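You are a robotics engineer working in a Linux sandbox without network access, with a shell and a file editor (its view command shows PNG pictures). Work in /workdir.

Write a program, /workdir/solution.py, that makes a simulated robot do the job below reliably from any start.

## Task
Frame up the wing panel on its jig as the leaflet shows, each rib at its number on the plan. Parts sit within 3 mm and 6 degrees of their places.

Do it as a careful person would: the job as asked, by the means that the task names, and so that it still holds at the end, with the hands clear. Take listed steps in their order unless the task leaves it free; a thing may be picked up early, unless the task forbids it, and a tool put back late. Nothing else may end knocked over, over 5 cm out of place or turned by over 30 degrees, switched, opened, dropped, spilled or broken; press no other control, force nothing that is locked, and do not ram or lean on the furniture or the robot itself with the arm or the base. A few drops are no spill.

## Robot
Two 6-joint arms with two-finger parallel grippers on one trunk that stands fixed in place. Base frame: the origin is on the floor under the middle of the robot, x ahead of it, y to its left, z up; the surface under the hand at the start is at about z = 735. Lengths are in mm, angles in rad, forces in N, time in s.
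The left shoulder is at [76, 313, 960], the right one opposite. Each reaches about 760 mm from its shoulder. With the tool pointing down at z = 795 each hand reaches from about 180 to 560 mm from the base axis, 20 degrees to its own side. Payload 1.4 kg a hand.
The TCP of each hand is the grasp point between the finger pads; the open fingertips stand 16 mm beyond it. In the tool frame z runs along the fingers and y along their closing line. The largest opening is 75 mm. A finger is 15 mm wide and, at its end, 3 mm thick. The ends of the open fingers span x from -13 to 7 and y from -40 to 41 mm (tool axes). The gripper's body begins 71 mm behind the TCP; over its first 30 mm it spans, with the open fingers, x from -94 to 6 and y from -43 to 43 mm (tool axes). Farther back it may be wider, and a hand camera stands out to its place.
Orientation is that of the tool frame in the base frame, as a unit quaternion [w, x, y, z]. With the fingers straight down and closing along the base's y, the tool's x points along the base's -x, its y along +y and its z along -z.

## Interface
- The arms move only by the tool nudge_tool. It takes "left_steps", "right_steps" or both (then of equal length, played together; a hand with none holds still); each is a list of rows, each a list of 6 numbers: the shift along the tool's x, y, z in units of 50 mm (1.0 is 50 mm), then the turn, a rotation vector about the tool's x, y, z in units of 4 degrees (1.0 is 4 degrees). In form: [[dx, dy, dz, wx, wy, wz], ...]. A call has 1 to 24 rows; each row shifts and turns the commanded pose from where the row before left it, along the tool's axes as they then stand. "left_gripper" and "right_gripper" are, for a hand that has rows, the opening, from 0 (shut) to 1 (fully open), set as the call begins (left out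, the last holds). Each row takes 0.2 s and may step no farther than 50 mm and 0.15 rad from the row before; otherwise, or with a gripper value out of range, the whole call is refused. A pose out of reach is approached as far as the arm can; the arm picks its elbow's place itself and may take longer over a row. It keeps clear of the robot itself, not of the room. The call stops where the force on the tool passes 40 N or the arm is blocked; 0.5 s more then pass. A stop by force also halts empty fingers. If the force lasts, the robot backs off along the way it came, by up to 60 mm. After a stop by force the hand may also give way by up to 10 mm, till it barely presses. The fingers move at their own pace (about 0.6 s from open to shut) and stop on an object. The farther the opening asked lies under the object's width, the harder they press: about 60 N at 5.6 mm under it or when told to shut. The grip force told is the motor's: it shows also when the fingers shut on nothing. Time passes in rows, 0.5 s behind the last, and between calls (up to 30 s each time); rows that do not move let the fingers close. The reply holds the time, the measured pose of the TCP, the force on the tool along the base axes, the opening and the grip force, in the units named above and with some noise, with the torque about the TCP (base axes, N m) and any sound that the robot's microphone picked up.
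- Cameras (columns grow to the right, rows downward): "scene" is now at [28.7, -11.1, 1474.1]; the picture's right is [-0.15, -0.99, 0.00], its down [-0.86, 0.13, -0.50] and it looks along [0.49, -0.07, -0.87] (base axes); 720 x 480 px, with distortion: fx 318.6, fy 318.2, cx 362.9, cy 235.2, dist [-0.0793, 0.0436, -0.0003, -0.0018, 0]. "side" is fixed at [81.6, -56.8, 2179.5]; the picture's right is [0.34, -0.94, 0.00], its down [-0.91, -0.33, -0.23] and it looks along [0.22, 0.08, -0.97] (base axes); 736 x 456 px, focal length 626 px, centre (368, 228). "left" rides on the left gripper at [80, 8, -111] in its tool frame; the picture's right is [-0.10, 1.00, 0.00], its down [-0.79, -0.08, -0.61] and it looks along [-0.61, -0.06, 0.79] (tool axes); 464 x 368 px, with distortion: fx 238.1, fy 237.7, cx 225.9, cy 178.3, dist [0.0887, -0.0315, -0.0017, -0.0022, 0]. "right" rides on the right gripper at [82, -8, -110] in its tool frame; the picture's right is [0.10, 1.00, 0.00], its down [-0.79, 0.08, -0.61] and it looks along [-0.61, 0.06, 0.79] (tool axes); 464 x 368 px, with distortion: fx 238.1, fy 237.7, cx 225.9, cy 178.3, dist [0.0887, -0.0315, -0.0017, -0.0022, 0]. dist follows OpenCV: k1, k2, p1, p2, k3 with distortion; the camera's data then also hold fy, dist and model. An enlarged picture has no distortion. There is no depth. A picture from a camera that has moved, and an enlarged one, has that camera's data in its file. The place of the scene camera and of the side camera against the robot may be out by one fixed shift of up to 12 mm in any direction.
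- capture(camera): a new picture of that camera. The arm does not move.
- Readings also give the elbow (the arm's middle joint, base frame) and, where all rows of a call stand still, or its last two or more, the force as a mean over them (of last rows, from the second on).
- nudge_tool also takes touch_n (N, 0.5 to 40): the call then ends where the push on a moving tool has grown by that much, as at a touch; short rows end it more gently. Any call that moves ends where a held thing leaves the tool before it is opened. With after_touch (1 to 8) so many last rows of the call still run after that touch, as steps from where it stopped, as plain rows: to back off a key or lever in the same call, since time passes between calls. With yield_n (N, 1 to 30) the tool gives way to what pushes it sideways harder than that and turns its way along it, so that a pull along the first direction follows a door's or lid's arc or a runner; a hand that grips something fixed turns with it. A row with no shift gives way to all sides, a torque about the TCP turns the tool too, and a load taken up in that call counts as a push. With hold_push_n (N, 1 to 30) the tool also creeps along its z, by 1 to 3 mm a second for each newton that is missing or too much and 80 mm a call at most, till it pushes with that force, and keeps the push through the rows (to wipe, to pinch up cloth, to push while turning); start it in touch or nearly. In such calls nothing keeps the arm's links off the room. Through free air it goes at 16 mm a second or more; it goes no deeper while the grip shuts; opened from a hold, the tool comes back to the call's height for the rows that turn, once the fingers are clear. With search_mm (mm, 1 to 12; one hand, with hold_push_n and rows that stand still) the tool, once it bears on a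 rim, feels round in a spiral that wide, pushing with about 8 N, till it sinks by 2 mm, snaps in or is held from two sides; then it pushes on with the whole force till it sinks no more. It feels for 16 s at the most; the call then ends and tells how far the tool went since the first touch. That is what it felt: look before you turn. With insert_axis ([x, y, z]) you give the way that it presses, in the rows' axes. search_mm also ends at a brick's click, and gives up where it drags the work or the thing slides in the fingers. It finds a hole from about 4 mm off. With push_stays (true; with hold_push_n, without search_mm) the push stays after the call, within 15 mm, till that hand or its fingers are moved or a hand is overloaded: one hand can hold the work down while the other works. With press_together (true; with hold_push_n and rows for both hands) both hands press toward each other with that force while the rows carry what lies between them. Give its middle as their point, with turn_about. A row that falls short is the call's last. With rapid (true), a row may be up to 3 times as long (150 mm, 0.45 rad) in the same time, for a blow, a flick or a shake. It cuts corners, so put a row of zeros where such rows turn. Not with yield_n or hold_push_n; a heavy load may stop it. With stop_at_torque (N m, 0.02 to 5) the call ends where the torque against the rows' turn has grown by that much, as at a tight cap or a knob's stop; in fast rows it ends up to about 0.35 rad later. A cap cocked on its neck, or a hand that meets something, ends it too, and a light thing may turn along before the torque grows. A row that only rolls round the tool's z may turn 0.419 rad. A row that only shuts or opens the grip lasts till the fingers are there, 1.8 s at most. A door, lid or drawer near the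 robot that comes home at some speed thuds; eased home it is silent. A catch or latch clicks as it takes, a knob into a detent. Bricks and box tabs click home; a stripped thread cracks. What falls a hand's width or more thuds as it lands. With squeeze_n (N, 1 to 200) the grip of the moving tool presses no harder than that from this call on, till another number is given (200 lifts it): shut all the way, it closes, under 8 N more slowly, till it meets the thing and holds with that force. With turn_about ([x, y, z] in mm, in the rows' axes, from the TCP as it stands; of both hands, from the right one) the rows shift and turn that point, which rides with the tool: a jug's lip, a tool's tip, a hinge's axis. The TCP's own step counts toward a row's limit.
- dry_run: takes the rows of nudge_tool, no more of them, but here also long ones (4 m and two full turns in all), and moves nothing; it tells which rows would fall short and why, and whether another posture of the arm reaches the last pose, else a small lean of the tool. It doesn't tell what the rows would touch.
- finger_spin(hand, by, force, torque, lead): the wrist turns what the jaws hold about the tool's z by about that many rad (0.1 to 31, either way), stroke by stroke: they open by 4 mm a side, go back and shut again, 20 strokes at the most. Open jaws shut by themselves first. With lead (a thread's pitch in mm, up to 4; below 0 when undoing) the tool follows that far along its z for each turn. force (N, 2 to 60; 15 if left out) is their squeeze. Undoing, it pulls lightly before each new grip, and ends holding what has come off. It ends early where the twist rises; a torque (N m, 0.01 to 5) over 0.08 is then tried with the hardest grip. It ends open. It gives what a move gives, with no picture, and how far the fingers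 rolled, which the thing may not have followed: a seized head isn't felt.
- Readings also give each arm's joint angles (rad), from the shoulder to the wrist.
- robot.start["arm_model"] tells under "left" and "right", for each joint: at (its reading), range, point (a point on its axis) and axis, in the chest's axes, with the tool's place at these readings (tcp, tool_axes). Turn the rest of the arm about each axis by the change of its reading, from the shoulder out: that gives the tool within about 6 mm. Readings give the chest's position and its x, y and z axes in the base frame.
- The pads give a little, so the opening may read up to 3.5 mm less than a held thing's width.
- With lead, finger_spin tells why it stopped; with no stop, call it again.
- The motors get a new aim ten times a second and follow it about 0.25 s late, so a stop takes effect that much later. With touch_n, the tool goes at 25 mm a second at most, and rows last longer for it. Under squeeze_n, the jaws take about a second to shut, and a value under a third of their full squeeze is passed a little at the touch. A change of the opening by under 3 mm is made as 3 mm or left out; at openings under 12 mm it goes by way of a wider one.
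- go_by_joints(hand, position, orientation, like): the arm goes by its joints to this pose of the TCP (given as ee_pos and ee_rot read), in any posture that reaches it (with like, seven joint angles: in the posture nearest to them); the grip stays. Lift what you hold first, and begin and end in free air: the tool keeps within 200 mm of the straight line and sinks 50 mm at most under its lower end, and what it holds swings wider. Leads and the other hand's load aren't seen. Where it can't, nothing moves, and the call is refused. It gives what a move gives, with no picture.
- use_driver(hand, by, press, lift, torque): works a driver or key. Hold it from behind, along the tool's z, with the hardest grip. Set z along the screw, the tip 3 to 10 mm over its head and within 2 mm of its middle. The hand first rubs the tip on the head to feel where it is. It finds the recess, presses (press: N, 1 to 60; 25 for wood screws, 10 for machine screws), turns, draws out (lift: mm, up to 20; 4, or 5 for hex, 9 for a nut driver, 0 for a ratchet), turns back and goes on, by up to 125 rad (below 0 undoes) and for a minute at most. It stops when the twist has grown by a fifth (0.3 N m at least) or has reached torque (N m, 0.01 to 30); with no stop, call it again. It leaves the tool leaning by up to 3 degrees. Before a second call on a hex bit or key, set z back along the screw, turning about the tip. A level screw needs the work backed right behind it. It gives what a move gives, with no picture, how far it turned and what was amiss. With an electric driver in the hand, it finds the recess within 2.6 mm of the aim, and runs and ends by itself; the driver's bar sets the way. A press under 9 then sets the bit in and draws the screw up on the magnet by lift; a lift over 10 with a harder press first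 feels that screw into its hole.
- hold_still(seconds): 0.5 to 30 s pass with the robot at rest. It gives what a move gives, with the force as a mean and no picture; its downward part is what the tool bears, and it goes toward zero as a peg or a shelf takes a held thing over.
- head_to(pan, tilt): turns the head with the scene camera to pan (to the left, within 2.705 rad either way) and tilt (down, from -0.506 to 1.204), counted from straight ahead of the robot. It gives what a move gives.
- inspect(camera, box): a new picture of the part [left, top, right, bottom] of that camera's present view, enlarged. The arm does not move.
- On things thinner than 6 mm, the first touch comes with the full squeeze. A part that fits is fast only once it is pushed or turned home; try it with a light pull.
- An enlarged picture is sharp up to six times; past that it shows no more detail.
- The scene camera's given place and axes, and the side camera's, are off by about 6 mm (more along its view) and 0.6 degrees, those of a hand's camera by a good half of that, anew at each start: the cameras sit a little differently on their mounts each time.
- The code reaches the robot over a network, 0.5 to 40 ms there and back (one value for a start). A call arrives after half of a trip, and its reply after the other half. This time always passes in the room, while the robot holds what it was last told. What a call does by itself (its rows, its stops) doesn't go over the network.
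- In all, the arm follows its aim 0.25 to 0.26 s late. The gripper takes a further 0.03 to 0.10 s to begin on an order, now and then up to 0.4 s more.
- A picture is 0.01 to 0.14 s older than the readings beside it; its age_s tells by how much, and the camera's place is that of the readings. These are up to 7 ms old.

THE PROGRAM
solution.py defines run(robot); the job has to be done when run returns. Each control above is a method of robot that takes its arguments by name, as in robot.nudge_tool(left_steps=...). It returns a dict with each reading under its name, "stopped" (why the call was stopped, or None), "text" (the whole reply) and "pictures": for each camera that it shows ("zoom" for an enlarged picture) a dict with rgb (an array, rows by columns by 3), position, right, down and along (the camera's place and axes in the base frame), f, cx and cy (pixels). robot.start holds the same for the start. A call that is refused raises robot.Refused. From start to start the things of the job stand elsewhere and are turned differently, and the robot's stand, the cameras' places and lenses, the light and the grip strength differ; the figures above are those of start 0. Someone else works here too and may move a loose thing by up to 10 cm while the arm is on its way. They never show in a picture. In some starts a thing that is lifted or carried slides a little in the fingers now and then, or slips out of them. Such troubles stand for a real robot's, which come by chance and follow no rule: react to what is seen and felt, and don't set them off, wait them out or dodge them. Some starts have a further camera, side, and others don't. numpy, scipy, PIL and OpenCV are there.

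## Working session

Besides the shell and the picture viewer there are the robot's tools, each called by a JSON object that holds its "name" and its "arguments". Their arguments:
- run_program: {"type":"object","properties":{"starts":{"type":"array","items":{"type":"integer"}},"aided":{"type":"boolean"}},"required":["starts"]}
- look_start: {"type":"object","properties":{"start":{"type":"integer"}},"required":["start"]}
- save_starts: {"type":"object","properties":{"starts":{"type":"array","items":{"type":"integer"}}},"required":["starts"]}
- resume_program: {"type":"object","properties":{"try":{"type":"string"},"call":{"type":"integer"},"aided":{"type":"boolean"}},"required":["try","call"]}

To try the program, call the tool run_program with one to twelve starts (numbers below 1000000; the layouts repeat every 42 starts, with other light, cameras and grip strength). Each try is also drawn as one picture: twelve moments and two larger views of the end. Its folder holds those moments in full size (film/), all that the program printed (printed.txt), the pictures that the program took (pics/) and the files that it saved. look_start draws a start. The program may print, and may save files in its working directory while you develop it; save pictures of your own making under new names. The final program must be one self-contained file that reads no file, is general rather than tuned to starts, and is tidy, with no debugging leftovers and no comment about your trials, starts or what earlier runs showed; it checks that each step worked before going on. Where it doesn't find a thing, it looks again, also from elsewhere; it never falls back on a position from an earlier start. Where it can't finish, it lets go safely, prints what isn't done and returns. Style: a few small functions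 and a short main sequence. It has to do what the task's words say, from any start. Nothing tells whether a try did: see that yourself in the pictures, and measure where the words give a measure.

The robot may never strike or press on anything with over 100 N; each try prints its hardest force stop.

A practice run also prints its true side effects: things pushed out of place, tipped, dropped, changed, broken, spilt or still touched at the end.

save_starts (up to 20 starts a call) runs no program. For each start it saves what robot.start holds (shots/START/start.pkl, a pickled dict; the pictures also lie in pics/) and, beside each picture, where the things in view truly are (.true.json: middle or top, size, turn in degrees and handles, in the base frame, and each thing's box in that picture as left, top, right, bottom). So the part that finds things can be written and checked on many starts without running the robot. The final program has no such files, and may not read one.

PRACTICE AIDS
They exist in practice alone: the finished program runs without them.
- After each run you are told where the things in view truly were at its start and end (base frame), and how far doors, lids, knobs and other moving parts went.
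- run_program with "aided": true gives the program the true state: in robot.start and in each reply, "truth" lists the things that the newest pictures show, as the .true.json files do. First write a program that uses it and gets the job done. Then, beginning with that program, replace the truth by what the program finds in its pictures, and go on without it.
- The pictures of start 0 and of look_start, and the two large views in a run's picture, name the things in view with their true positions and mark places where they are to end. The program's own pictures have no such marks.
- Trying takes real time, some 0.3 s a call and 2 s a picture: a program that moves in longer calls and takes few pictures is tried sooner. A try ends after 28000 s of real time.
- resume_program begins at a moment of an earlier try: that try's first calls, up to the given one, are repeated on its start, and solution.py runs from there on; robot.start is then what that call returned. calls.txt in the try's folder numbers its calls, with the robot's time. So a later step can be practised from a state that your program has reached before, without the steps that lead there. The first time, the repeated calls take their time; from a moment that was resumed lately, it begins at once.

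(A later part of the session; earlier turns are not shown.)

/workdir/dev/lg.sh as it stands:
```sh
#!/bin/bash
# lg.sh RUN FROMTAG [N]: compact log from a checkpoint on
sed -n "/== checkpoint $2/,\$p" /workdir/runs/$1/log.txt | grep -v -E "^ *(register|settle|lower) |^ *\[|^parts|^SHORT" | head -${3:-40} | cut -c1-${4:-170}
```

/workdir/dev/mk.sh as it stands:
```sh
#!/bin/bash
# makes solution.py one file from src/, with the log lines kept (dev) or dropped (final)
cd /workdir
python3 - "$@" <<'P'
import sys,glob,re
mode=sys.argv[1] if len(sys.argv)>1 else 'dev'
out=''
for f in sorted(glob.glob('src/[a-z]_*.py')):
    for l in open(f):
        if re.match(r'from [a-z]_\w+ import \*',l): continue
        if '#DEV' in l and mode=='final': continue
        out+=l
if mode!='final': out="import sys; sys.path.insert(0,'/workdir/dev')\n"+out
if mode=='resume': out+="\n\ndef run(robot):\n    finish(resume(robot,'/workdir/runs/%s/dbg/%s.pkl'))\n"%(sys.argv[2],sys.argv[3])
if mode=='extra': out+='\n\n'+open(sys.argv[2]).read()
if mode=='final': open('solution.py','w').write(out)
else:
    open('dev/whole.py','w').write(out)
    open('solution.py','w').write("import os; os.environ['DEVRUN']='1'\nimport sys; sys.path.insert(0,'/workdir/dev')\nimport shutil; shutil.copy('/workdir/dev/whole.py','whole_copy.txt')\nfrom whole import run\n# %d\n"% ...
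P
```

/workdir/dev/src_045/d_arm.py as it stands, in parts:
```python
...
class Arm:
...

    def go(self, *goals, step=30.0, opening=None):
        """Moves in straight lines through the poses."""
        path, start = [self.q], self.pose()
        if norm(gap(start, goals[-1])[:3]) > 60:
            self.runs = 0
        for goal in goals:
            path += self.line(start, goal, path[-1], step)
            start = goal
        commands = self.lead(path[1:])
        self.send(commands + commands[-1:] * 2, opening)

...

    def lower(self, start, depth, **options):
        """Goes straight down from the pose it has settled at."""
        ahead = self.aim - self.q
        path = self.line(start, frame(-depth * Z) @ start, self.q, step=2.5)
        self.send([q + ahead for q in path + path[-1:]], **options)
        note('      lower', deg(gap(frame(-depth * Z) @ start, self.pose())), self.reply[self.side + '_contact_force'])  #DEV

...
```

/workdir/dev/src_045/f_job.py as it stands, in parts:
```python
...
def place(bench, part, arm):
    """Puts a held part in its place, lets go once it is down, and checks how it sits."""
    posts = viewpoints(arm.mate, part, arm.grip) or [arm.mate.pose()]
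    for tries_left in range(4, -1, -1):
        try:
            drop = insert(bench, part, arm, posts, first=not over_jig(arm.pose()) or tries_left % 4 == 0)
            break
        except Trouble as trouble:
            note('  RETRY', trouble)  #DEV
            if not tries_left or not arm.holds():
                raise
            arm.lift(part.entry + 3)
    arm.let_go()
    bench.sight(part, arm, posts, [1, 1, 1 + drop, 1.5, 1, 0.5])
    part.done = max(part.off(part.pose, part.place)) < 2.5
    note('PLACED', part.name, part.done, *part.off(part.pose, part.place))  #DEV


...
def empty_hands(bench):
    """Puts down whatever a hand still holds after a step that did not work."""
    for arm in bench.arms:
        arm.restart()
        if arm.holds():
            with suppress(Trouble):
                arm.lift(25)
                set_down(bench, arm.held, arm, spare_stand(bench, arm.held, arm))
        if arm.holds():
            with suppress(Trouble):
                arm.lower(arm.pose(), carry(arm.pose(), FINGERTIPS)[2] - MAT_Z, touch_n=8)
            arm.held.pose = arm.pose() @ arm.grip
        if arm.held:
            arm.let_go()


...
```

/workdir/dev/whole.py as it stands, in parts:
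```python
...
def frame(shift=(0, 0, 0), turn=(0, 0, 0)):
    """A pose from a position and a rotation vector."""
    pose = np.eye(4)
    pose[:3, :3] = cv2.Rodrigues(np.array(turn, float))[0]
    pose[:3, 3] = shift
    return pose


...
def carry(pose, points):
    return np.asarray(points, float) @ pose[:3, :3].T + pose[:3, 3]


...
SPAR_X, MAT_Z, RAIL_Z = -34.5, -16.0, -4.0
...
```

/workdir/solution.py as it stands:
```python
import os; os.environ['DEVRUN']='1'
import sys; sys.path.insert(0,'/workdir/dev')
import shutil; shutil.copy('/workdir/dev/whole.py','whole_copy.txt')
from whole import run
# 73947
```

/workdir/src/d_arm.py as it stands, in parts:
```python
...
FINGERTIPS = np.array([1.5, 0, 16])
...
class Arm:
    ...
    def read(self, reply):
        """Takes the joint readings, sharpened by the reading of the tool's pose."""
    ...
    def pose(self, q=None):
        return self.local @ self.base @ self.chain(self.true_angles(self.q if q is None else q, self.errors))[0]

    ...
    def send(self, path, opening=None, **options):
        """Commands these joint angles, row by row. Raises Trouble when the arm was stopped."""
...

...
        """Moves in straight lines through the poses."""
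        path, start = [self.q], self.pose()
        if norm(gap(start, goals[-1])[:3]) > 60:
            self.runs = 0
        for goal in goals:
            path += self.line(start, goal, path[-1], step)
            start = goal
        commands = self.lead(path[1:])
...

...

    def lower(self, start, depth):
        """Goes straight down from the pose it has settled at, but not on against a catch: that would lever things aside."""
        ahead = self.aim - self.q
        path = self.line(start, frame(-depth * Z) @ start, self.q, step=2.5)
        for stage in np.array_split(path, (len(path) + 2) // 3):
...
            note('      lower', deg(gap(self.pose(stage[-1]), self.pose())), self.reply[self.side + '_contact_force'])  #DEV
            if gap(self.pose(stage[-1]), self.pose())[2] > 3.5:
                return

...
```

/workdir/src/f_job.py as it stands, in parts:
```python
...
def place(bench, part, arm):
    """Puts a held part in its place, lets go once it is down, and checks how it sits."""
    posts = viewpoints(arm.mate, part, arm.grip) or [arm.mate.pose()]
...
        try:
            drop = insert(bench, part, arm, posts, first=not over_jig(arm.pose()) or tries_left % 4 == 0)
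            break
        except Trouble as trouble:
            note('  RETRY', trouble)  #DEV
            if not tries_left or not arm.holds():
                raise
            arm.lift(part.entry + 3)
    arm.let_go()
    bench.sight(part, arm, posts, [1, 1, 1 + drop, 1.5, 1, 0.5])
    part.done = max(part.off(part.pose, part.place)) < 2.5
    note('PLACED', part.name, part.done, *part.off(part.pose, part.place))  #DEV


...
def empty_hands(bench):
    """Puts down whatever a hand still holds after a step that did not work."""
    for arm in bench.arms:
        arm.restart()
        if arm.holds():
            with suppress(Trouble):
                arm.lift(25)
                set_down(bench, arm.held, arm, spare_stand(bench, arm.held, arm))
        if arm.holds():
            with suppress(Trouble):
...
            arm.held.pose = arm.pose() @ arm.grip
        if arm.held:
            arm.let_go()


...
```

```bash
cd /workdir; python3 - <<'E'
p='src/d_arm.py'; s=open(p).read()
def rep(a,b):
    global s
    assert s.count(a)==1,(a,s.count(a))
    s=s.replace(a,b)
rep('def lower(self, start, depth, **options):','def lower(self, start, depth):')
rep('self.send(stage + ahead, **options)','self.send(stage + ahead)')
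rep('def go(self, *goals, step=30.0, opening=None):','def go(self, *goals, step=30.0, **options):')
rep('self.send(commands + commands[-1:] * 2, opening)','self.send(commands + commands[-1:] * 2, **options)')
open(p,'w').write(s)
p='src/f_job.py'; s=open(p).read()
rep('arm.lower(arm.pose(), carry(arm.pose(), FINGERTIPS)[2] - MAT_Z, touch_n=8)','arm.go(frame((MAT_Z - carry(arm.pose(), FINGERTIPS)[2]) * Z) @ arm.pose(), step=5, touch_n=15)')
rep('for tries_left in range(4, -1, -1):','for tries_left in range(8, -1, -1):')
open(p,'w').write(s)
E
sed -n 205,240p src/d_arm.py; dev/mk.sh final; python3 dev/lint.py solution.py; dev/mk.sh; rm -rf dev/src_056; cp -r src dev/src_056
```

```text
            self.ahead = np.clip(self.ahead + max(0.8 / self.runs, 0.25) * (q - self.q), -3 * FRICTION, 3 * FRICTION)
            error = norm((carry(self.pose(), points) - carry(goal, points)) * weight, axis=1).max()
            if error < tolerance * (1 + attempt / 16):
                break
        note('      settle', attempt + 1, error, deg(gap(goal, self.pose())))  #DEV
        if error > 2 * tolerance + 2.5:
            raise Trouble(f"the {self.side} arm does not come to its pose")

    def lower(self, start, depth):
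        """Goes straight down from the pose it has settled at, but not on against a catch: that would lever things aside."""
        ahead = self.aim - self.q
        path = self.line(start, frame(-depth * Z) @ start, self.q, step=2.5)
        for stage in np.array_split(path, (len(path) + 2) // 3):
            self.send(stage + ahead)
            note('      lower', deg(gap(self.pose(stage[-1]), self.pose())), self.reply[self.side + '_contact_force'])  #DEV
            if gap(self.pose(stage[-1]), self.pose())[2] > 3.5:
                return

    def lift(self, height):
        """Goes straight up. The joints first take up their play, lest the tool veers and drags what it touches."""
        path = [self.q] + self.line(self.pose(), frame(height * Z) @ self.pose(), self.q, step=3.5)
        ahead = np.clip(self.aim - self.q, -FRICTION, FRICTION)
        ahead[1:4] = (np.sign(path[1] - path[0]) * (FRICTION + UPHILL * np.sin(self.q[1])))[1:4]
        self.send([q + ahead for q in path[:1] + path + path[-1:]])

    def fingers(self, opening, squeeze=200):
        self.send([self.aim] * (4 if squeeze == 200 else 8), opening, squeeze_n=squeeze)

    def holds(self):
        """Whether the part that it took is still between the fingers."""
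        return self.held is not None and 0.7 * self.held.width - 1.5 < self.width < 1.2 * self.held.width + 6

    def let_go(self):
        self.fingers(self.held.opening)
        self.held = None
        self.lift(25)
undefined set()
unused {'__init__', 'run', '_'}
unknown attrs set()
unread attrs {'__init__', 'run'}
```

{"name": "run_program", "arguments": {"starts": [129,130,132,133,139,140,144,145,147,148,150,155], "aided": true}}

```text
start 129: the program ran to its end; ended at 1351 s after 588 calls; force stops 0; side effects: none; picture: runs/056_start129/film.png
truly, at the start (base frame, mm): wing jig middle [443.0, -20.0, 761.0], turned -90.0 degrees; leading edge strip middle [630.0, -14.0, 767.0], turned -93.0 degrees; trailing edge strip middle [584.0, -14.0, 762.0], turned -84.0 degrees; slotted spar web middle [309.0, -10.0, 756.0], turned -90.0 degrees; numbered rib middle [411.0, -365.0, 759.0], turned -180.0 degrees; numbered rib middle [411.0, 332.0, 759.0], turned 180.0 degrees; numbered rib middle [523.0, -362.0, 758.0], turned 180.0 degrees; numbered rib middle [523.0, 334.0, 758.0], turned 180.0 degrees; numbered rib middle [355.0, -360.0, 758.0], turned -180.0 degrees; numbered rib middle [355.0, 337.0, 757.0], turned -180.0 degrees; numbered rib middle [467.0, -357.0, 757.0], turned 180.0 degrees; numbered rib middle [467.0, 339.0, 756.0], turned 180.0 degrees; numbered rib middle [579.0, 340.0, 756.0], turned 180.0 degrees; top spar middle [277.0, -20.0, 762.0], turned -90.0 degrees; wing tip block middle [586.0, -334.0, 753.0], turned -4.0 degrees; green project board middle [455.0, -20.0, 747.0], turned -90.0 degrees
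truly, at the end (base frame, mm): wing jig middle [443.0, -20.0, 761.0], turned -90.0 degrees; leading edge strip middle [363.0, -14.0, 771.0], turned -90.0 degrees; trailing edge strip middle [504.0, -14.0, 766.0], turned -90.0 degrees; slotted spar web middle [409.0, -10.0, 772.0], turned -90.0 degrees; numbered rib middle [435.0, 170.0, 775.0], turned -90.0 degrees; numbered rib middle [434.0, 125.0, 775.0], turned -90.0 degrees; numbered rib middle [433.0, 80.0, 774.0], turned -90.0 degrees; numbered rib middle [432.0, 35.0, 774.0], turned -90.0 degrees; numbered rib middle [430.0, -10.0, 774.0], turned -91.0 degrees; numbered rib middle [429.0, -54.0, 773.0], turned -90.0 degrees; numbered rib middle [428.0, -100.0, 773.0], turned -90.0 degrees; numbered rib middle [427.0, -145.0, 772.0], turned -90.0 degrees; numbered rib middle [426.0, -190.0, 772.0], turned -90.0 degrees; top spar middle [409.0, -11.0, 781.0], turned -90.0 degrees; wing tip block middle [425.0, -216.0, 769.0], turned -90.0 degrees; drone prop middle [63.0, 718.0, 953.0], turned 8.0 degrees
Not done: nothing

start 130: the program ran to its end; ended at 1379 s after 589 calls; force stops 0; side effects: none; picture: runs/056_start130/film.png
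truly, at the start (base frame, mm): wing jig middle [443.0, 30.0, 761.0], turned -90.0 degrees; leading edge strip middle [630.0, 36.0, 767.0], turned -93.0 degrees; trailing edge strip middle [584.0, 36.0, 762.0], turned -84.0 degrees; slotted spar web middle [309.0, 40.0, 756.0], turned -90.0 degrees; numbered rib middle [411.0, -315.0, 759.0], turned -180.0 degrees; numbered rib middle [411.0, 382.0, 759.0], turned 180.0 degrees; numbered rib middle [523.0, -312.0, 758.0], turned 180.0 degrees; numbered rib middle [523.0, 384.0, 758.0], turned 180.0 degrees; numbered rib middle [355.0, -310.0, 758.0], turned -180.0 degrees; numbered rib middle [355.0, 387.0, 757.0], turned -180.0 degrees; numbered rib middle [467.0, -307.0, 757.0], turned 180.0 degrees; numbered rib middle [467.0, 389.0, 756.0], turned 180.0 degrees; numbered rib middle [579.0, 390.0, 756.0], turned 180.0 degrees; top spar middle [277.0, 30.0, 762.0], turned -90.0 degrees; wing tip block middle [586.0, -284.0, 753.0], turned -4.0 degrees; green project board middle [455.0, 30.0, 747.0], turned -90.0 degrees
truly, at the end (base frame, mm): wing jig middle [443.0, 30.0, 761.0], turned -90.0 degrees; leading edge strip middle [362.0, 36.0, 771.0], turned -90.0 degrees; trailing edge strip middle [504.0, 36.0, 766.0], turned -90.0 degrees; slotted spar web middle [408.0, 40.0, 772.0], turned -90.0 degrees; numbered rib middle [435.0, 220.0, 775.0], turned -90.0 degrees; numbered rib middle [434.0, 175.0, 775.0], turned -90.0 degrees; numbered rib middle [432.0, 130.0, 774.0], turned -90.0 degrees; numbered rib middle [431.0, 85.0, 774.0], turned -90.0 degrees; numbered rib middle [430.0, 40.0, 774.0], turned -90.0 degrees; numbered rib middle [429.0, -5.0, 773.0], turned -90.0 degrees; numbered rib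 middle [428.0, -50.0, 773.0], turned -90.0 degrees; numbered rib middle [427.0, -95.0, 772.0], turned -90.0 degrees; numbered rib middle [425.0, -140.0, 772.0], turned -90.0 degrees; top spar middle [408.0, 39.0, 781.0], turned -90.0 degrees; wing tip block middle [425.0, -167.0, 769.0], turned -90.0 degrees
Not done: nothing

start 132: the program ran to its end; ended at 1243 s after 553 calls; force stops 0; side effects: none; picture: runs/056_start132/film.png
truly, at the start (base frame, mm): wing jig middle [393.0, -120.0, 761.0], turned -90.0 degrees; leading edge strip middle [580.0, -114.0, 767.0], turned -93.0 degrees; trailing edge strip middle [534.0, -114.0, 762.0], turned -84.0 degrees; slotted spar web middle [259.0, -110.0, 756.0], turned -90.0 degrees; numbered rib middle [361.0, -465.0, 759.0], turned -180.0 degrees; numbered rib middle [361.0, 232.0, 759.0], turned 180.0 degrees; numbered rib middle [473.0, -462.0, 758.0], turned 180.0 degrees; numbered rib middle [473.0, 234.0, 758.0], turned 180.0 degrees; numbered rib middle [305.0, -460.0, 758.0], turned -180.0 degrees; numbered rib middle [305.0, 237.0, 757.0], turned -180.0 degrees; numbered rib middle [417.0, -457.0, 757.0], turned 180.0 degrees; numbered rib middle [417.0, 239.0, 756.0], turned 180.0 degrees; numbered rib middle [529.0, 240.0, 756.0], turned 180.0 degrees; top spar middle [227.0, -120.0, 762.0], turned -90.0 degrees; wing tip block middle [536.0, -434.0, 753.0], turned -4.0 degrees; green project board middle [405.0, -120.0, 747.0], turned -90.0 degrees
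truly, at the end (base frame, mm): wing jig middle [393.0, -120.0, 761.0], turned -90.0 degrees; leading edge strip middle [312.0, -113.0, 771.0], turned -90.0 degrees; trailing edge strip middle [453.0, -114.0, 766.0], turned -90.0 degrees; slotted spar web middle [358.0, -110.0, 772.0], turned -90.0 degrees; numbered rib middle [385.0, 70.0, 775.0], turned -90.0 degrees; numbered rib middle [384.0, 25.0, 775.0], turned -90.0 degrees; numbered rib middle [382.0, -20.0, 774.0], turned -90.0 degrees; numbered rib middle [381.0, -65.0, 774.0], turned -90.0 degrees; numbered rib middle [380.0, -110.0, 774.0], turned -91.0 degrees; numbered rib middle [379.0, -155.0, 773.0], turned -90.0 degrees; numbered rib middle [377.0, -200.0, 773.0], turned -90.0 degrees; numbered rib middle [376.0, -244.0, 772.0], turned -90.0 degrees; numbered rib middle [375.0, -289.0, 772.0], turned -90.0 degrees; top spar middle [358.0, -109.0, 781.0], turned -90.0 degrees; wing tip block middle [375.0, -317.0, 769.0], turned -90.0 degrees; racing drone middle [358.0, 681.0, 963.0], turned -2.0 degrees
Not done: nothing

start 133: the program ran to its end; ended at 1256 s after 564 calls; force stops 0; side effects: none; picture: runs/056_start133/film.png
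truly, at the start (base frame, mm): wing jig middle [443.0, -120.0, 761.0], turned -90.0 degrees; leading edge strip middle [630.0, -114.0, 767.0], turned -93.0 degrees; trailing edge strip middle [584.0, -114.0, 762.0], turned -84.0 degrees; slotted spar web middle [309.0, -110.0, 756.0], turned -90.0 degrees; numbered rib middle [411.0, -465.0, 759.0], turned -180.0 degrees; numbered rib middle [411.0, 232.0, 759.0], turned 180.0 degrees; numbered rib middle [523.0, -462.0, 758.0], turned 180.0 degrees; numbered rib middle [523.0, 234.0, 758.0], turned 180.0 degrees; numbered rib middle [355.0, -460.0, 758.0], turned -180.0 degrees; numbered rib middle [355.0, 237.0, 757.0], turned -180.0 degrees; numbered rib middle [467.0, -457.0, 757.0], turned 180.0 degrees; numbered rib middle [467.0, 239.0, 756.0], turned 180.0 degrees; numbered rib middle [579.0, 240.0, 756.0], turned 180.0 degrees; top spar middle [277.0, -120.0, 762.0], turned -90.0 degrees; wing tip block middle [586.0, -434.0, 753.0], turned -4.0 degrees; green project board middle [455.0, -120.0, 747.0], turned -90.0 degrees
truly, at the end (base frame, mm): wing jig middle [443.0, -120.0, 761.0], turned -90.0 degrees; leading edge strip middle [362.0, -113.0, 771.0], turned -90.0 degrees; trailing edge strip middle [503.0, -114.0, 766.0], turned -90.0 degrees; slotted spar web middle [408.0, -109.0, 772.0], turned -90.0 degrees; numbered rib middle [436.0, 71.0, 775.0], turned -90.0 degrees; numbered rib middle [434.0, 25.0, 775.0], turned -90.0 degrees; numbered rib middle [433.0, -19.0, 774.0], turned -90.0 degrees; numbered rib middle [432.0, -65.0, 774.0], turned -90.0 degrees; numbered rib middle [430.0, -110.0, 774.0], turned -90.0 degrees; numbered rib middle [429.0, -154.0, 773.0], turned -90.0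 degrees; numbered rib middle [428.0, -199.0, 773.0], turned -90.0 degrees; numbered rib middle [426.0, -244.0, 772.0], turned -90.0 degrees; numbered rib middle [425.0, -290.0, 772.0], turned -90.0 degrees; top spar middle [409.0, -110.0, 781.0], turned -90.0 degrees; wing tip block middle [425.0, -317.0, 769.0], turned -90.0 degrees; carbon arm middle [199.0, 584.0, 952.0], turned 3.0 degrees
Not done: nothing

start 139: the program ran to its end; ended at 1289 s after 580 calls; force stops 0; side effects: none; picture: runs/056_start139/film.png
truly, at the start (base frame, mm): wing jig middle [393.0, 80.0, 761.0], turned -90.0 degrees; leading edge strip middle [580.0, 86.0, 767.0], turned -93.0 degrees; trailing edge strip middle [534.0, 86.0, 762.0], turned -84.0 degrees; slotted spar web middle [259.0, 90.0, 756.0], turned -90.0 degrees; numbered rib middle [361.0, -265.0, 759.0], turned -180.0 degrees; numbered rib middle [361.0, 432.0, 759.0], turned 180.0 degrees; numbered rib middle [473.0, -262.0, 758.0], turned 180.0 degrees; numbered rib middle [473.0, 434.0, 758.0], turned 180.0 degrees; numbered rib middle [305.0, -260.0, 758.0], turned -180.0 degrees; numbered rib middle [305.0, 437.0, 757.0], turned -180.0 degrees; numbered rib middle [417.0, -257.0, 757.0], turned 180.0 degrees; numbered rib middle [417.0, 439.0, 756.0], turned 180.0 degrees; numbered rib middle [529.0, 440.0, 756.0], turned 180.0 degrees; top spar middle [227.0, 80.0, 762.0], turned -90.0 degrees; wing tip block middle [536.0, -234.0, 753.0], turned -4.0 degrees; green project board middle [405.0, 80.0, 747.0], turned -90.0 degrees
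truly, at the end (base frame, mm): wing jig middle [393.0, 80.0, 761.0], turned -90.0 degrees; leading edge strip middle [312.0, 85.0, 771.0], turned -90.0 degrees; trailing edge strip middle [454.0, 86.0, 766.0], turned -90.0 degrees; slotted spar web middle [358.0, 89.0, 772.0], turned -90.0 degrees; numbered rib middle [385.0, 270.0, 775.0], turned -90.0 degrees; numbered rib middle [384.0, 225.0, 775.0], turned -90.0 degrees; numbered rib middle [382.0, 180.0, 774.0], turned -90.0 degrees; numbered rib middle [381.0, 135.0, 774.0], turned -90.0 degrees; numbered rib middle [380.0, 90.0, 774.0], turned -90.0 degrees; numbered rib middle [379.0, 45.0, 773.0], turned -90.0 degrees; numbered rib middle [378.0, 0.0, 773.0], turned -90.0 degrees; numbered rib middle [377.0, -46.0, 772.0], turned -90.0 degrees; numbered rib middle [375.0, -91.0, 772.0], turned -90.0 degrees; top spar middle [358.0, 89.0, 781.0], turned -90.0 degrees; wing tip block middle [374.0, -116.0, 769.0], turned -90.0 degrees; racing drone middle [358.0, 881.0, 963.0], turned -2.0 degrees
Not done: nothing

start 140: the program ran to its end; ended at 1180 s after 526 calls; force stops 0; side effects: none; picture: runs/056_start140/film.png
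truly, at the start (base frame, mm): wing jig middle [393.0, -70.0, 761.0], turned -90.0 degrees; leading edge strip middle [580.0, -64.0, 767.0], turned -93.0 degrees; trailing edge strip middle [534.0, -64.0, 762.0], turned -84.0 degrees; slotted spar web middle [259.0, -60.0, 756.0], turned -90.0 degrees; numbered rib middle [361.0, -415.0, 759.0], turned -180.0 degrees; numbered rib middle [361.0, 282.0, 759.0], turned 180.0 degrees; numbered rib middle [473.0, -412.0, 758.0], turned 180.0 degrees; numbered rib middle [473.0, 284.0, 758.0], turned 180.0 degrees; numbered rib middle [305.0, -410.0, 758.0], turned -180.0 degrees; numbered rib middle [305.0, 287.0, 757.0], turned -180.0 degrees; numbered rib middle [417.0, -407.0, 757.0], turned 180.0 degrees; numbered rib middle [417.0, 289.0, 756.0], turned 180.0 degrees; numbered rib middle [529.0, 290.0, 756.0], turned 180.0 degrees; top spar middle [227.0, -70.0, 762.0], turned -90.0 degrees; wing tip block middle [536.0, -384.0, 753.0], turned -4.0 degrees; green project board middle [405.0, -70.0, 747.0], turned -90.0 degrees
truly, at the end (base frame, mm): wing jig middle [393.0, -70.0, 761.0], turned -90.0 degrees; leading edge strip middle [312.0, -64.0, 771.0], turned -90.0 degrees; trailing edge strip middle [453.0, -64.0, 766.0], turned -90.0 degrees; slotted spar web middle [358.0, -59.0, 772.0], turned -90.0 degrees; numbered rib middle [385.0, 121.0, 775.0], turned -90.0 degrees; numbered rib middle [384.0, 75.0, 775.0], turned -90.0 degrees; numbered rib middle [383.0, 30.0, 774.0], turned -90.0 degrees; numbered rib middle [381.0, -15.0, 774.0], turned -90.0 degrees; numbered rib middle [380.0, -59.0, 774.0], turned -90.0 degrees; numbered rib middle [379.0, -105.0, 773.0], turned -90.0 degrees; numbered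 rib middle [378.0, -150.0, 773.0], turned -90.0 degrees; numbered rib middle [376.0, -195.0, 772.0], turned -90.0 degrees; numbered rib middle [375.0, -240.0, 772.0], turned -90.0 degrees; top spar middle [358.0, -59.0, 781.0], turned -90.0 degrees; wing tip block middle [374.0, -266.0, 769.0], turned -91.0 degrees; racing drone middle [358.0, 731.0, 963.0], turned -2.0 degrees
Not done: nothing

start 144: the program ran to its end; ended at 1533 s after 652 calls; force stops 0; side effects: none; picture: runs/056_start144/film.png
truly, at the start (base frame, mm): wing jig middle [493.0, -70.0, 761.0], turned -90.0 degrees; leading edge strip middle [680.0, -64.0, 767.0], turned -93.0 degrees; trailing edge strip middle [634.0, -64.0, 762.0], turned -84.0 degrees; slotted spar web middle [359.0, -60.0, 756.0], turned -90.0 degrees; numbered rib middle [461.0, -415.0, 759.0], turned -180.0 degrees; numbered rib middle [461.0, 282.0, 759.0], turned 180.0 degrees; numbered rib middle [573.0, -412.0, 758.0], turned 180.0 degrees; numbered rib middle [573.0, 284.0, 758.0], turned 180.0 degrees; numbered rib middle [405.0, -410.0, 758.0], turned -180.0 degrees; numbered rib middle [405.0, 287.0, 757.0], turned -180.0 degrees; numbered rib middle [517.0, -407.0, 757.0], turned 180.0 degrees; numbered rib middle [517.0, 289.0, 756.0], turned 180.0 degrees; numbered rib middle [629.0, 290.0, 756.0], turned 180.0 degrees; top spar middle [327.0, -70.0, 762.0], turned -90.0 degrees; wing tip block middle [636.0, -384.0, 753.0], turned -4.0 degrees; carbon arm middle [249.0, 634.0, 952.0], turned 3.0 degrees
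truly, at the end (base frame, mm): wing jig middle [493.0, -70.0, 761.0], turned -90.0 degrees; leading edge strip middle [413.0, -64.0, 771.0], turned -90.0 degrees; trailing edge strip middle [554.0, -64.0, 766.0], turned -90.0 degrees; slotted spar web middle [458.0, -60.0, 772.0], turned -90.0 degrees; numbered rib middle [486.0, 121.0, 775.0], turned -90.0 degrees; numbered rib middle [484.0, 75.0, 775.0], turned -90.0 degrees; numbered rib middle [483.0, 30.0, 774.0], turned -90.0 degrees; numbered rib middle [481.0, -15.0, 774.0], turned -90.0 degrees; numbered rib middle [480.0, -60.0, 774.0], turned -90.0 degrees; numbered rib middle [479.0, -105.0, 773.0], turned -90.0 degrees; numbered rib middle [478.0, -149.0, 773.0], turned -90.0 degrees; numbered rib middle [476.0, -194.0, 772.0], turned -90.0 degrees; numbered rib middle [475.0, -239.0, 772.0], turned -90.0 degrees; top spar middle [459.0, -57.0, 781.0], turned -90.0 degrees; wing tip block middle [474.0, -267.0, 769.0], turned -90.0 degrees; racing drone middle [458.0, 731.0, 963.0], turned -2.0 degrees
Not done: nothing

start 145: the program ran to its end; ended at 1446 s after 621 calls; force stops 0; side effects: none; picture: runs/056_start145/film.png
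truly, at the start (base frame, mm): wing jig middle [443.0, -70.0, 761.0], turned -90.0 degrees; leading edge strip middle [630.0, -64.0, 767.0], turned -93.0 degrees; trailing edge strip middle [584.0, -64.0, 762.0], turned -84.0 degrees; slotted spar web middle [309.0, -60.0, 756.0], turned -90.0 degrees; numbered rib middle [411.0, -415.0, 759.0], turned -180.0 degrees; numbered rib middle [411.0, 282.0, 759.0], turned 180.0 degrees; numbered rib middle [523.0, -412.0, 758.0], turned 180.0 degrees; numbered rib middle [523.0, 284.0, 758.0], turned 180.0 degrees; numbered rib middle [355.0, -410.0, 758.0], turned -180.0 degrees; numbered rib middle [355.0, 287.0, 757.0], turned -180.0 degrees; numbered rib middle [467.0, -407.0, 757.0], turned 180.0 degrees; numbered rib middle [467.0, 289.0, 756.0], turned 180.0 degrees; numbered rib middle [579.0, 290.0, 756.0], turned 180.0 degrees; top spar middle [277.0, -70.0, 762.0], turned -90.0 degrees; wing tip block middle [586.0, -384.0, 753.0], turned -4.0 degrees; green project board middle [455.0, -70.0, 747.0], turned -90.0 degrees
truly, at the end (base frame, mm): wing jig middle [443.0, -70.0, 761.0], turned -90.0 degrees; leading edge strip middle [362.0, -64.0, 771.0], turned -90.0 degrees; trailing edge strip middle [504.0, -64.0, 766.0], turned -90.0 degrees; slotted spar web middle [408.0, -60.0, 772.0], turned -90.0 degrees; numbered rib middle [435.0, 120.0, 775.0], turned -90.0 degrees; numbered rib middle [434.0, 75.0, 775.0], turned -90.0 degrees; numbered rib middle [432.0, 30.0, 774.0], turned -90.0 degrees; numbered rib middle [431.0, -15.0, 774.0], turned -90.0 degrees; numbered rib middle [430.0, -60.0, 774.0], turned -90.0 degrees; numbered rib middle [429.0, -105.0, 773.0], turned -90.0 degrees; numbered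 rib middle [428.0, -150.0, 773.0], turned -90.0 degrees; numbered rib middle [427.0, -195.0, 772.0], turned -90.0 degrees; numbered rib middle [425.0, -240.0, 772.0], turned -90.0 degrees; top spar middle [408.0, -58.0, 781.0], turned -90.0 degrees; wing tip block middle [424.0, -266.0, 769.0], turned -90.0 degrees; carbon arm middle [199.0, 634.0, 952.0], turned 3.0 degrees
Not done: nothing

start 147: the program ran to its end; ended at 1441 s after 627 calls; force stops 0; side effects: none; picture: runs/056_start147/film.png
truly, at the start (base frame, mm): wing jig middle [493.0, 30.0, 761.0], turned -90.0 degrees; leading edge strip middle [680.0, 36.0, 767.0], turned -93.0 degrees; trailing edge strip middle [634.0, 36.0, 762.0], turned -84.0 degrees; slotted spar web middle [359.0, 40.0, 756.0], turned -90.0 degrees; numbered rib middle [461.0, -315.0, 759.0], turned -180.0 degrees; numbered rib middle [461.0, 382.0, 759.0], turned 180.0 degrees; numbered rib middle [573.0, -312.0, 758.0], turned 180.0 degrees; numbered rib middle [573.0, 384.0, 758.0], turned 180.0 degrees; numbered rib middle [405.0, -310.0, 758.0], turned -180.0 degrees; numbered rib middle [405.0, 387.0, 757.0], turned -180.0 degrees; numbered rib middle [517.0, -307.0, 757.0], turned 180.0 degrees; numbered rib middle [517.0, 389.0, 756.0], turned 180.0 degrees; numbered rib middle [629.0, 390.0, 756.0], turned 180.0 degrees; top spar middle [327.0, 30.0, 762.0], turned -90.0 degrees; wing tip block middle [636.0, -284.0, 753.0], turned -4.0 degrees; carbon arm middle [249.0, 734.0, 952.0], turned 3.0 degrees
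truly, at the end (base frame, mm): wing jig middle [493.0, 30.0, 761.0], turned -90.0 degrees; leading edge strip middle [413.0, 36.0, 771.0], turned -90.0 degrees; trailing edge strip middle [554.0, 36.0, 766.0], turned -90.0 degrees; slotted spar web middle [458.0, 40.0, 772.0], turned -90.0 degrees; numbered rib middle [485.0, 220.0, 775.0], turned -90.0 degrees; numbered rib middle [484.0, 175.0, 775.0], turned -90.0 degrees; numbered rib middle [483.0, 130.0, 774.0], turned -90.0 degrees; numbered rib middle [481.0, 85.0, 774.0], turned -90.0 degrees; numbered rib middle [480.0, 40.0, 774.0], turned -90.0 degrees; numbered rib middle [479.0, -5.0, 773.0], turned -90.0 degrees; numbered rib middle [477.0, -50.0, 773.0], turned -90.0 degrees; numbered rib middle [476.0, -95.0, 772.0], turned -90.0 degrees; numbered rib middle [474.0, -140.0, 772.0], turned -90.0 degrees; top spar middle [458.0, 40.0, 781.0], turned -90.0 degrees; wing tip block middle [475.0, -167.0, 769.0], turned -90.0 degrees; carbon arm middle [249.0, 734.0, 952.0], turned 3.0 degrees
Not done: nothing

start 148: the program ran to its end; ended at 1776 s after 755 calls; force stops 0; side effects: none; picture: runs/056_start148/film.png
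truly, at the start (base frame, mm): wing jig middle [493.0, -20.0, 761.0], turned -90.0 degrees; leading edge strip middle [680.0, -14.0, 767.0], turned -93.0 degrees; trailing edge strip middle [634.0, -14.0, 762.0], turned -84.0 degrees; slotted spar web middle [359.0, -10.0, 756.0], turned -90.0 degrees; numbered rib middle [461.0, -365.0, 759.0], turned -180.0 degrees; numbered rib middle [461.0, 332.0, 759.0], turned 180.0 degrees; numbered rib middle [573.0, -362.0, 758.0], turned 180.0 degrees; numbered rib middle [573.0, 334.0, 758.0], turned 180.0 degrees; numbered rib middle [405.0, -360.0, 758.0], turned -180.0 degrees; numbered rib middle [405.0, 337.0, 757.0], turned -180.0 degrees; numbered rib middle [517.0, -357.0, 757.0], turned 180.0 degrees; numbered rib middle [517.0, 339.0, 756.0], turned 180.0 degrees; numbered rib middle [629.0, 340.0, 756.0], turned 180.0 degrees; top spar middle [327.0, -20.0, 762.0], turned -90.0 degrees; wing tip block middle [636.0, -334.0, 753.0], turned -4.0 degrees; green project board middle [505.0, -20.0, 747.0], turned -90.0 degrees
truly, at the end (base frame, mm): wing jig middle [493.0, -20.0, 761.0], turned -90.0 degrees; leading edge strip middle [413.0, -14.0, 771.0], turned -90.0 degrees; trailing edge strip middle [554.0, -14.0, 766.0], turned -90.0 degrees; slotted spar web middle [458.0, -10.0, 772.0], turned -90.0 degrees; numbered rib middle [485.0, 170.0, 775.0], turned -90.0 degrees; numbered rib middle [484.0, 125.0, 775.0], turned -90.0 degrees; numbered rib middle [482.0, 80.0, 774.0], turned -90.0 degrees; numbered rib middle [481.0, 35.0, 774.0], turned -90.0 degrees; numbered rib middle [480.0, -10.0, 774.0], turned -90.0 degrees; numbered rib middle [479.0, -55.0, 773.0], turned -90.0 degrees; numbered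 rib middle [477.0, -100.0, 773.0], turned -90.0 degrees; numbered rib middle [476.0, -145.0, 772.0], turned -90.0 degrees; numbered rib middle [475.0, -190.0, 772.0], turned -90.0 degrees; top spar middle [458.0, -11.0, 781.0], turned -90.0 degrees; wing tip block middle [475.0, -217.0, 769.0], turned -90.0 degrees; carbon arm middle [249.0, 684.0, 952.0], turned 3.0 degrees
rib W4: the left arm cannot reach that pose
Not done: nothing

start 150: the program ran to its end; ended at 1254 s after 550 calls; force stops 0; side effects: none; picture: runs/056_start150/film.png
truly, at the start (base frame, mm): wing jig middle [393.0, -70.0, 761.0], turned -90.0 degrees; leading edge strip middle [580.0, -64.0, 767.0], turned -93.0 degrees; trailing edge strip middle [534.0, -64.0, 762.0], turned -84.0 degrees; slotted spar web middle [259.0, -60.0, 756.0], turned -90.0 degrees; numbered rib middle [361.0, -415.0, 759.0], turned -180.0 degrees; numbered rib middle [361.0, 282.0, 759.0], turned 180.0 degrees; numbered rib middle [473.0, -412.0, 758.0], turned 180.0 degrees; numbered rib middle [473.0, 284.0, 758.0], turned 180.0 degrees; numbered rib middle [305.0, -410.0, 758.0], turned -180.0 degrees; numbered rib middle [305.0, 287.0, 757.0], turned -180.0 degrees; numbered rib middle [417.0, -407.0, 757.0], turned 180.0 degrees; numbered rib middle [417.0, 289.0, 756.0], turned 180.0 degrees; numbered rib middle [529.0, 290.0, 756.0], turned 180.0 degrees; top spar middle [227.0, -70.0, 762.0], turned -90.0 degrees; wing tip block middle [536.0, -384.0, 753.0], turned -4.0 degrees; green project board middle [405.0, -70.0, 747.0], turned -90.0 degrees
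truly, at the end (base frame, mm): wing jig middle [393.0, -70.0, 761.0], turned -90.0 degrees; leading edge strip middle [312.0, -63.0, 771.0], turned -90.0 degrees; trailing edge strip middle [454.0, -64.0, 766.0], turned -90.0 degrees; slotted spar web middle [358.0, -59.0, 772.0], turned -90.0 degrees; numbered rib middle [385.0, 120.0, 775.0], turned -90.0 degrees; numbered rib middle [384.0, 75.0, 775.0], turned -90.0 degrees; numbered rib middle [383.0, 30.0, 774.0], turned -90.0 degrees; numbered rib middle [381.0, -15.0, 774.0], turned -90.0 degrees; numbered rib middle [380.0, -60.0, 774.0], turned -90.0 degrees; numbered rib middle [379.0, -105.0, 773.0], turned -90.0 degrees; numbered rib middle [377.0, -150.0, 773.0], turned -90.0 degrees; numbered rib middle [376.0, -195.0, 772.0], turned -90.0 degrees; numbered rib middle [375.0, -240.0, 772.0], turned -90.0 degrees; top spar middle [359.0, -59.0, 781.0], turned -90.0 degrees; wing tip block middle [375.0, -267.0, 769.0], turned -89.0 degrees; racing drone middle [358.0, 731.0, 963.0], turned -2.0 degrees
Not done: nothing

start 155: the program ran to its end; ended at 1479 s after 645 calls; force stops 0; side effects: none; picture: runs/056_start155/film.png
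truly, at the start (base frame, mm): wing jig middle [493.0, 30.0, 761.0], turned -90.0 degrees; leading edge strip middle [680.0, 36.0, 767.0], turned -93.0 degrees; trailing edge strip middle [634.0, 36.0, 762.0], turned -84.0 degrees; slotted spar web middle [359.0, 40.0, 756.0], turned -90.0 degrees; numbered rib middle [461.0, -315.0, 759.0], turned -180.0 degrees; numbered rib middle [461.0, 382.0, 759.0], turned 180.0 degrees; numbered rib middle [573.0, -312.0, 758.0], turned 180.0 degrees; numbered rib middle [573.0, 384.0, 758.0], turned 180.0 degrees; numbered rib middle [405.0, -310.0, 758.0], turned -180.0 degrees; numbered rib middle [405.0, 387.0, 757.0], turned -180.0 degrees; numbered rib middle [517.0, -307.0, 757.0], turned 180.0 degrees; numbered rib middle [517.0, 389.0, 756.0], turned 180.0 degrees; numbered rib middle [629.0, 390.0, 756.0], turned 180.0 degrees; top spar middle [327.0, 30.0, 762.0], turned -90.0 degrees; wing tip block middle [636.0, -284.0, 753.0], turned -4.0 degrees; racing drone middle [458.0, 831.0, 963.0], turned -2.0 degrees
truly, at the end (base frame, mm): wing jig middle [493.0, 30.0, 761.0], turned -90.0 degrees; leading edge strip middle [412.0, 36.0, 771.0], turned -90.0 degrees; trailing edge strip middle [554.0, 36.0, 766.0], turned -90.0 degrees; slotted spar web middle [458.0, 40.0, 772.0], turned -90.0 degrees; numbered rib middle [485.0, 221.0, 775.0], turned -90.0 degrees; numbered rib middle [484.0, 176.0, 775.0], turned -90.0 degrees; numbered rib middle [482.0, 131.0, 774.0], turned -90.0 degrees; numbered rib middle [481.0, 85.0, 774.0], turned -90.0 degrees; numbered rib middle [480.0, 40.0, 774.0], turned -90.0 degrees; numbered rib middle [479.0, -5.0, 773.0], turned -90.0 degrees; numbered rib middle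 [478.0, -50.0, 773.0], turned -90.0 degrees; numbered rib middle [477.0, -94.0, 772.0], turned -90.0 degrees; numbered rib middle [475.0, -140.0, 772.0], turned -90.0 degrees; top spar middle [458.0, 41.0, 781.0], turned -90.0 degrees; wing tip block middle [475.0, -166.0, 769.0], turned -90.0 degrees; racing drone middle [458.0, 831.0, 963.0], turned -2.0 degrees
Not done: nothing
```

```bash
cd /workdir; dev/mk.sh final; for d in runs/056_start*; do echo "== $d"; awk '/== checkpoint/{p=$3" "$4} p=="top spar"{ if($0~/^plan|  at |RETRY/) print $0} p=="tip block"{ if($0~/TRUTH top/) print $0}' $d/log.txt | sed 's/  */ /g' | cut -c1-130; done
```

```text
== runs/056_start129
plan top spar 0.00 left [-20.9 0. 16.57 0. -5. 0. ] [-34.5 10. 15.05 0.91 0.91 -90. ] 
 at [-0.25 1.67 23.53 -0.2 1.49 0.13] true [-36. 11. 41. -90. 1.]
 at [ 0.66 -0.5 0.64 0.19 -1.41 0.07] true [-34. 9. 18. -90. 2.]
 at [ 0.8 -0.75 0.5 0.23 -0.52 0.07] true [-34. 10. 18. -90. 1.]
== runs/056_start130
plan top spar 0.00 left [-20.9 0. 16.57 0. -5. 0. ] [-34.5 10. 15.05 0.91 0.91 -90. ] 
 at [ 0.85 1.2 21.77 -0.42 0.12 -0.5 ] true [-35. 11. 39. -91. 1.]
 at [ 0.52 -0.51 0.22 0.11 -0.08 0.16] true [-35. 9. 18. -90. 1.]
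 at [ 0.56 -0.98 0.15 0.14 0.52 0.13] true [-35. 9. 18. -90. 1.]
== runs/056_start132
plan top spar 0.00 right [-21.1 0. 16.57 7.85 -0. 179.84] [-34.5 10. 15.05 0.91 0.91 -90. ] 
 at [-1.26 -0.45 20.05 0.1 -0.67 0.24] true [-37. 11. 37. -90. 1.]
 at [ 0.18 -0.09 0.11 -0.01 1.02 0.15] true [-35. 11. 18. -90. 1.]
 at [ 0.27 -0.25 -0.2 0.05 -0.21 -0.05] true [-35. 11. 18. -90. 1.]
== runs/056_start133
plan top spar 0.00 right [-21.1 0. 16.57 7.85 -0. 179.84] [-34.5 10. 15.05 0.91 0.91 -90. ] 
 at [-0.29 0.55 23.04 -0.12 1.94 0.32] true [-36. 11. 39. -90. 1.]
 at [ 0.77 1.03 0.52 -0.03 -0.58 -0.09] true [-34. 10. 18. -90. 3.]
 at [ 1.02 0.74 0.27 -0.07 -0.62 -0.22] true [-34. 11. 18. -90. 1.]
== runs/056_start139
plan top spar 0.00 left [-20.9 0. 16.57 0. -5. 0. ] [-34.5 10. 15.05 0.91 0.91 -90. ] 
 at [ 0.12 0.15 20.98 -0.21 0.64 0.02] true [-36. 10. 39. -90. 1.]
 at [ 0.49 -0.35 -0.01 -0.05 -0.25 -0.01] true [-34. 10. 18. -90. 1.]
 at [ 0.61 -0.34 -0.01 0.05 -0.59 0.02] true [-34. 10. 18. -90. 1.]
== runs/056_start140
plan top spar 0.00 right [-21.1 0. 16.57 7.85 -0. 179.84] [-34.5 10. 15.05 0.91 0.91 -90. ] 
 at [-0.07 -1.35 21.21 0.06 1.28 0.23] true [-36. 9. 38. -90. 1.]
 at [ 0.77 2.04 1.12 -0.08 -0.38 -0.05] true [-34. 11. 18. -90. 2.]
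 at [ 1.05 1.12 0.3 -0.08 -0.33 -0.14] true [-34. 11. 18. -90. 1.]
== runs/056_start144
plan top spar 0.00 right [-21.1 0. 16.57 7.85 -0. 179.84] [-34.5 10. 15.05 0.91 0.91 -90. ] 
 at [ 0.3 -1.94 21.76 0.25 -0.64 0.4 ] true [-35. 9. 39. -90. 1.]
 at [ 0.65 1.28 1.24 -0.32 1.45 -0.01] true [-34. 12. 18. -90. 1.]
 at [ 0.81 1.94 0.34 -0.2 0.45 -0.13] true [-34. 12. 18. -90. 1.]
== runs/056_start145
plan top spar 0.00 right [-21.1 0. 16.57 7.85 -0. 179.84] [-34.5 10. 15.05 0.91 0.91 -90. ] 
 at [ 0.21 -2.94 22.65 -0.3 0.99 0.13] true [-36. 8. 39. -90. 1.]
 at [ 0.54 1.83 0.62 -0.1 -0.75 0.03] true [-34. 11. 18. -90. 2.]
 at [ 0.79 1.93 0.33 -0.04 -0.84 -0.04] true [-34. 12. 18. -90. 1.]
== runs/056_start147
plan top spar 0.00 left [-20.9 0. 16.57 0. -5. 0. ] [-34.5 10. 15.05 0.91 0.91 -90. ] 
 at [ 0.05 -0.17 23.82 -0.05 -0.15 0.14] true [-36. 9. 40. -90. 1.]
 at [ 0.69 -0.89 0.48 0.2 -1.02 -0.24] true [-34. 10. 18. -90. 1.]
 at [ 0.73 -0.88 0.29 0.17 0.15 -0.22] true [-34. 10. 18. -90. 1.]
 TRUTH top spar [458. 40. 783. -90. 7.] change [-1. 0. 2. 0. 6.]
 TRUTH top spar [458. 40. 784. -90. 11.] change [0. 0. 1. 0. 4.]
 TRUTH top spar [458. 40. 784. -90. 13.] change [0. 0. 0. 0. 2.]
 TRUTH top spar [458. 40. 781. -90. 1.] change [ 0. 0. -3. 0. -12.]
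 TRUTH top spar [458. 40. 785. -90. 4.] change [0. 0. 3. 0. 2.]
 TRUTH top spar [458. 40. 781. -90. 1.] change [ 0. 0. -5. 0. -3.]
== runs/056_start148
plan top spar 2.86 left [-20.9 0. 16.57 0. -5. 0. ] [-34.5 10. 15.05 0.91 0.91 -90. ] 
 at [ 0.1 2.66 22.76 -0.31 -0.7 0.04] true [-35. 12. 40. -90. 1.]
 at [ 0.18 -0.87 0.23 0.06 -0.1 0.06] true [-35. 9. 18. -90. 1.]
 at [ 0.4 -0.94 0.07 0.05 -0.38 0.05] true [-35. 10. 18. -90. 1.]
== runs/056_start150
plan top spar 0.00 right [-21.1 0. 16.57 7.85 -0. 179.84] [-34.5 10. 15.05 0.91 0.91 -90. ] 
 at [-0.37 -1.59 22.08 -0.47 0.45 0.2 ] true [-36. 9. 39. -90. 1.]
 at [ 0.43 1.43 0.33 -0. -0.19 -0. ] true [-35. 11. 18. -90. 1.]
 at [ 0.52 1.47 0.24 -0. -0.29 -0.09] true [-35. 11. 18. -90. 1.]
== runs/056_start155
plan top spar 0.00 left [-20.9 0. 16.57 0. -5. 0. ] [-34.5 10. 15.05 0.91 0.91 -90. ] 
 at [-0.32 -3.69 23.65 -0.7 -0.04 -0.33] true [-36. 7. 41. -90. 1.]
 at [ 0.9 0.88 0.91 0.13 -0.42 0.02] true [-34. 11. 18. -90. 1.]
 at [ 1.1 -0.1 -0.06 0.11 0.08 -0.04] true [-34. 11. 18. -90. 1.]
 TRUTH top spar [459. 41. 783. -90. 4.] change [0. 0. 1. 0. 2.]
 TRUTH top spar [458. 41. 781. -90. 1.] change [ 0. 0. -2. 0. -3.]
```

```bash
cd /workdir; for d in runs/056_start*; do echo -n "$d: "; awk '/== checkpoint/{p=$3" "$4} /RETRY/{printf "%s; ",p} /PRINT|STOPPED|SOUND|WIDE|SHORT|REFUSED/{if($0!~/Not done/)printf "<%s %s>; ",p,substr($0,1,70)}' $d/log.txt| sed 's/  */ /g'; echo; done; dev/lg.sh 056_start144 "top spar" 60 | sed 's/  */ /g' | cut -c1-170
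```

```text
runs/056_start129: rib W4; 
runs/056_start130: 
runs/056_start132: rib W4; rib W4; 
runs/056_start133: spar web; rib W1; rib W1; rib W2; <tip block WIDE 0.43 0.88 [ -5.08 -1.55 -0.82 0.22 -0.31 -18.16] >; 
runs/056_start139: leading edge; leading edge; leading edge; rib W3; rib W6; rib W6; 
runs/056_start140: rib W1; rib W1; 
runs/056_start144: trailing edge; trailing edge; rib W5; <tip block WIDE 0.48 0.71 [ 5.2 -7.09 -11.92 0.76 0.4 -0.6 ] >; 
runs/056_start145: rib W5; rib W5; rib W6; 
runs/056_start147: leading edge; tip block; tip block; 
runs/056_start148: spar web; rib W4; rib W4; rib W4; rib W4; rib W4; rib W4; rib W4; rib W4; rib W4; <rib W4 PRINT rib W4: the left arm cannot reach that pose>; rib W6; rib W6; 
runs/056_start150: trailing edge; rib W1; 
runs/056_start155: trailing edge; rib W7; tip block; 
== checkpoint top spar calls 572 robot time 1340.8 real 2000 cpu 112
plan top spar 0.00 right [-21.1 0. 16.57 7.85 -0. 179.84] [-34.5 10. 15.05 0.91 0.91 -90. ] 
 locate 0.91 90 [-0. -0.32 0.01 0.01 0. 0.06] doubt [2. 0.09 0.3 0.2 0.1 0.08] [f195]
 closed 5.00 55.80 [ 0.38 -0.35 0.3 0.07 0.19 0.32] 
 sight top spar 0.73 131 moved [0.5 0.19 0.54 0.67 0.08 0.16] doubt [0.13 0.05 0.24 0.97 0.1 0.03] [f199]
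 at [ 0.3 -1.94 21.76 0.25 -0.64 0.4 ] true [-35. 9. 39. -90. 1.]
 sight top spar 0.56 116 moved [ 0.19 0.13 0.71 -1.6 -0.14 -0.03] doubt [0.21 0.04 0.27 0.83 0.13 0.03] [f203]
 at [ 0.65 1.28 1.24 -0.32 1.45 -0.01] true [-34. 12. 18. -90. 1.]
 down off 1.30 2.34 rest 0 
 sight top spar 0.59 171 moved [-0.64 0.16 -0.86 1.01 0.12 -0.1 ] doubt [0.19 0.05 0.24 0.98 0.11 0.02] [f207]
 at [ 0.81 1.94 0.34 -0.2 0.45 -0.13] true [-34. 12. 18. -90. 1.]
PLACED top spar True 1.96 1.00 
== checkpoint tip block calls 602 robot time 1407.0 real 2117 cpu 121
plan tip block 127.81 right [ 8.31 -18.7 17.39 -54.24 -14.53 -141.3 ] [-162.91 -287.29 -16. 0. 0. 90.01] 
 locate 0.87 256 [ 0.02 0.01 0.01 -0.05 0.01 0.07] doubt [0.26 0.2 0.14 0.15 0.08 0.18] [f209]
 closed 44.60 53.10 [ 0.45 -0.5 -0.35 0.18 -0.19 0.3 ] 
plan tip block 0.00 right [ 0.1 -23.5 23.57 0. -5. 0. ] [ -17.6 -173.5 0. 0. 0. 0. ] 
 WIDE 0.48 0.71 [ 5.2 -7.09 -11.92 0.76 0.4 -0.6 ] 
 locate 0.88 251 [-0.02 0.01 -0.09 0.09 -0.02 -0.14] doubt [0.08 0.05 0.16 0.19 0.09 0.13] [f212]
 closed 45.70 55.00 [-0.12 -0.41 0.72 -0.03 -0.4 0.1 ] 
 sight tip block 0.85 310 moved [ 0.84 -0.18 -0.43 0.19 0.33 -0.37] doubt [0.04 0.04 0.06 0.18 0.05 0.09] [f215]
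 at [ 2.81 1.05 33.02 0.83 0.56 -0.06] true [ -16. -196. 38. -90. 1.]
 sight tip block 0.86 304 moved [-0.11 -0.04 0.39 -0.29 0.18 0.09] doubt [0.04 0.04 0.03 0.11 0.05 0.11] [f218]
 at [ 0.9 -0.18 10.12 0.1 -0.19 0.13] true [ -17. -197. 16. -90. 0.]
 down off 1.01 0.41 rest 10.34 
 sight tip block 0.89 331 moved [ -1.31 0.06 -10.43 -0.09 0.33 0.16] doubt [0.04 0.03 0.03 0.12 0.06 0.08] [f221]
 at [-0.48 -0.12 -0.35 0.01 0.14 0.29] true [ -19. -197. 6. -90. 0.]
PLACED tip block True 0.48 0.47 
PRINT Not done: nothing
```

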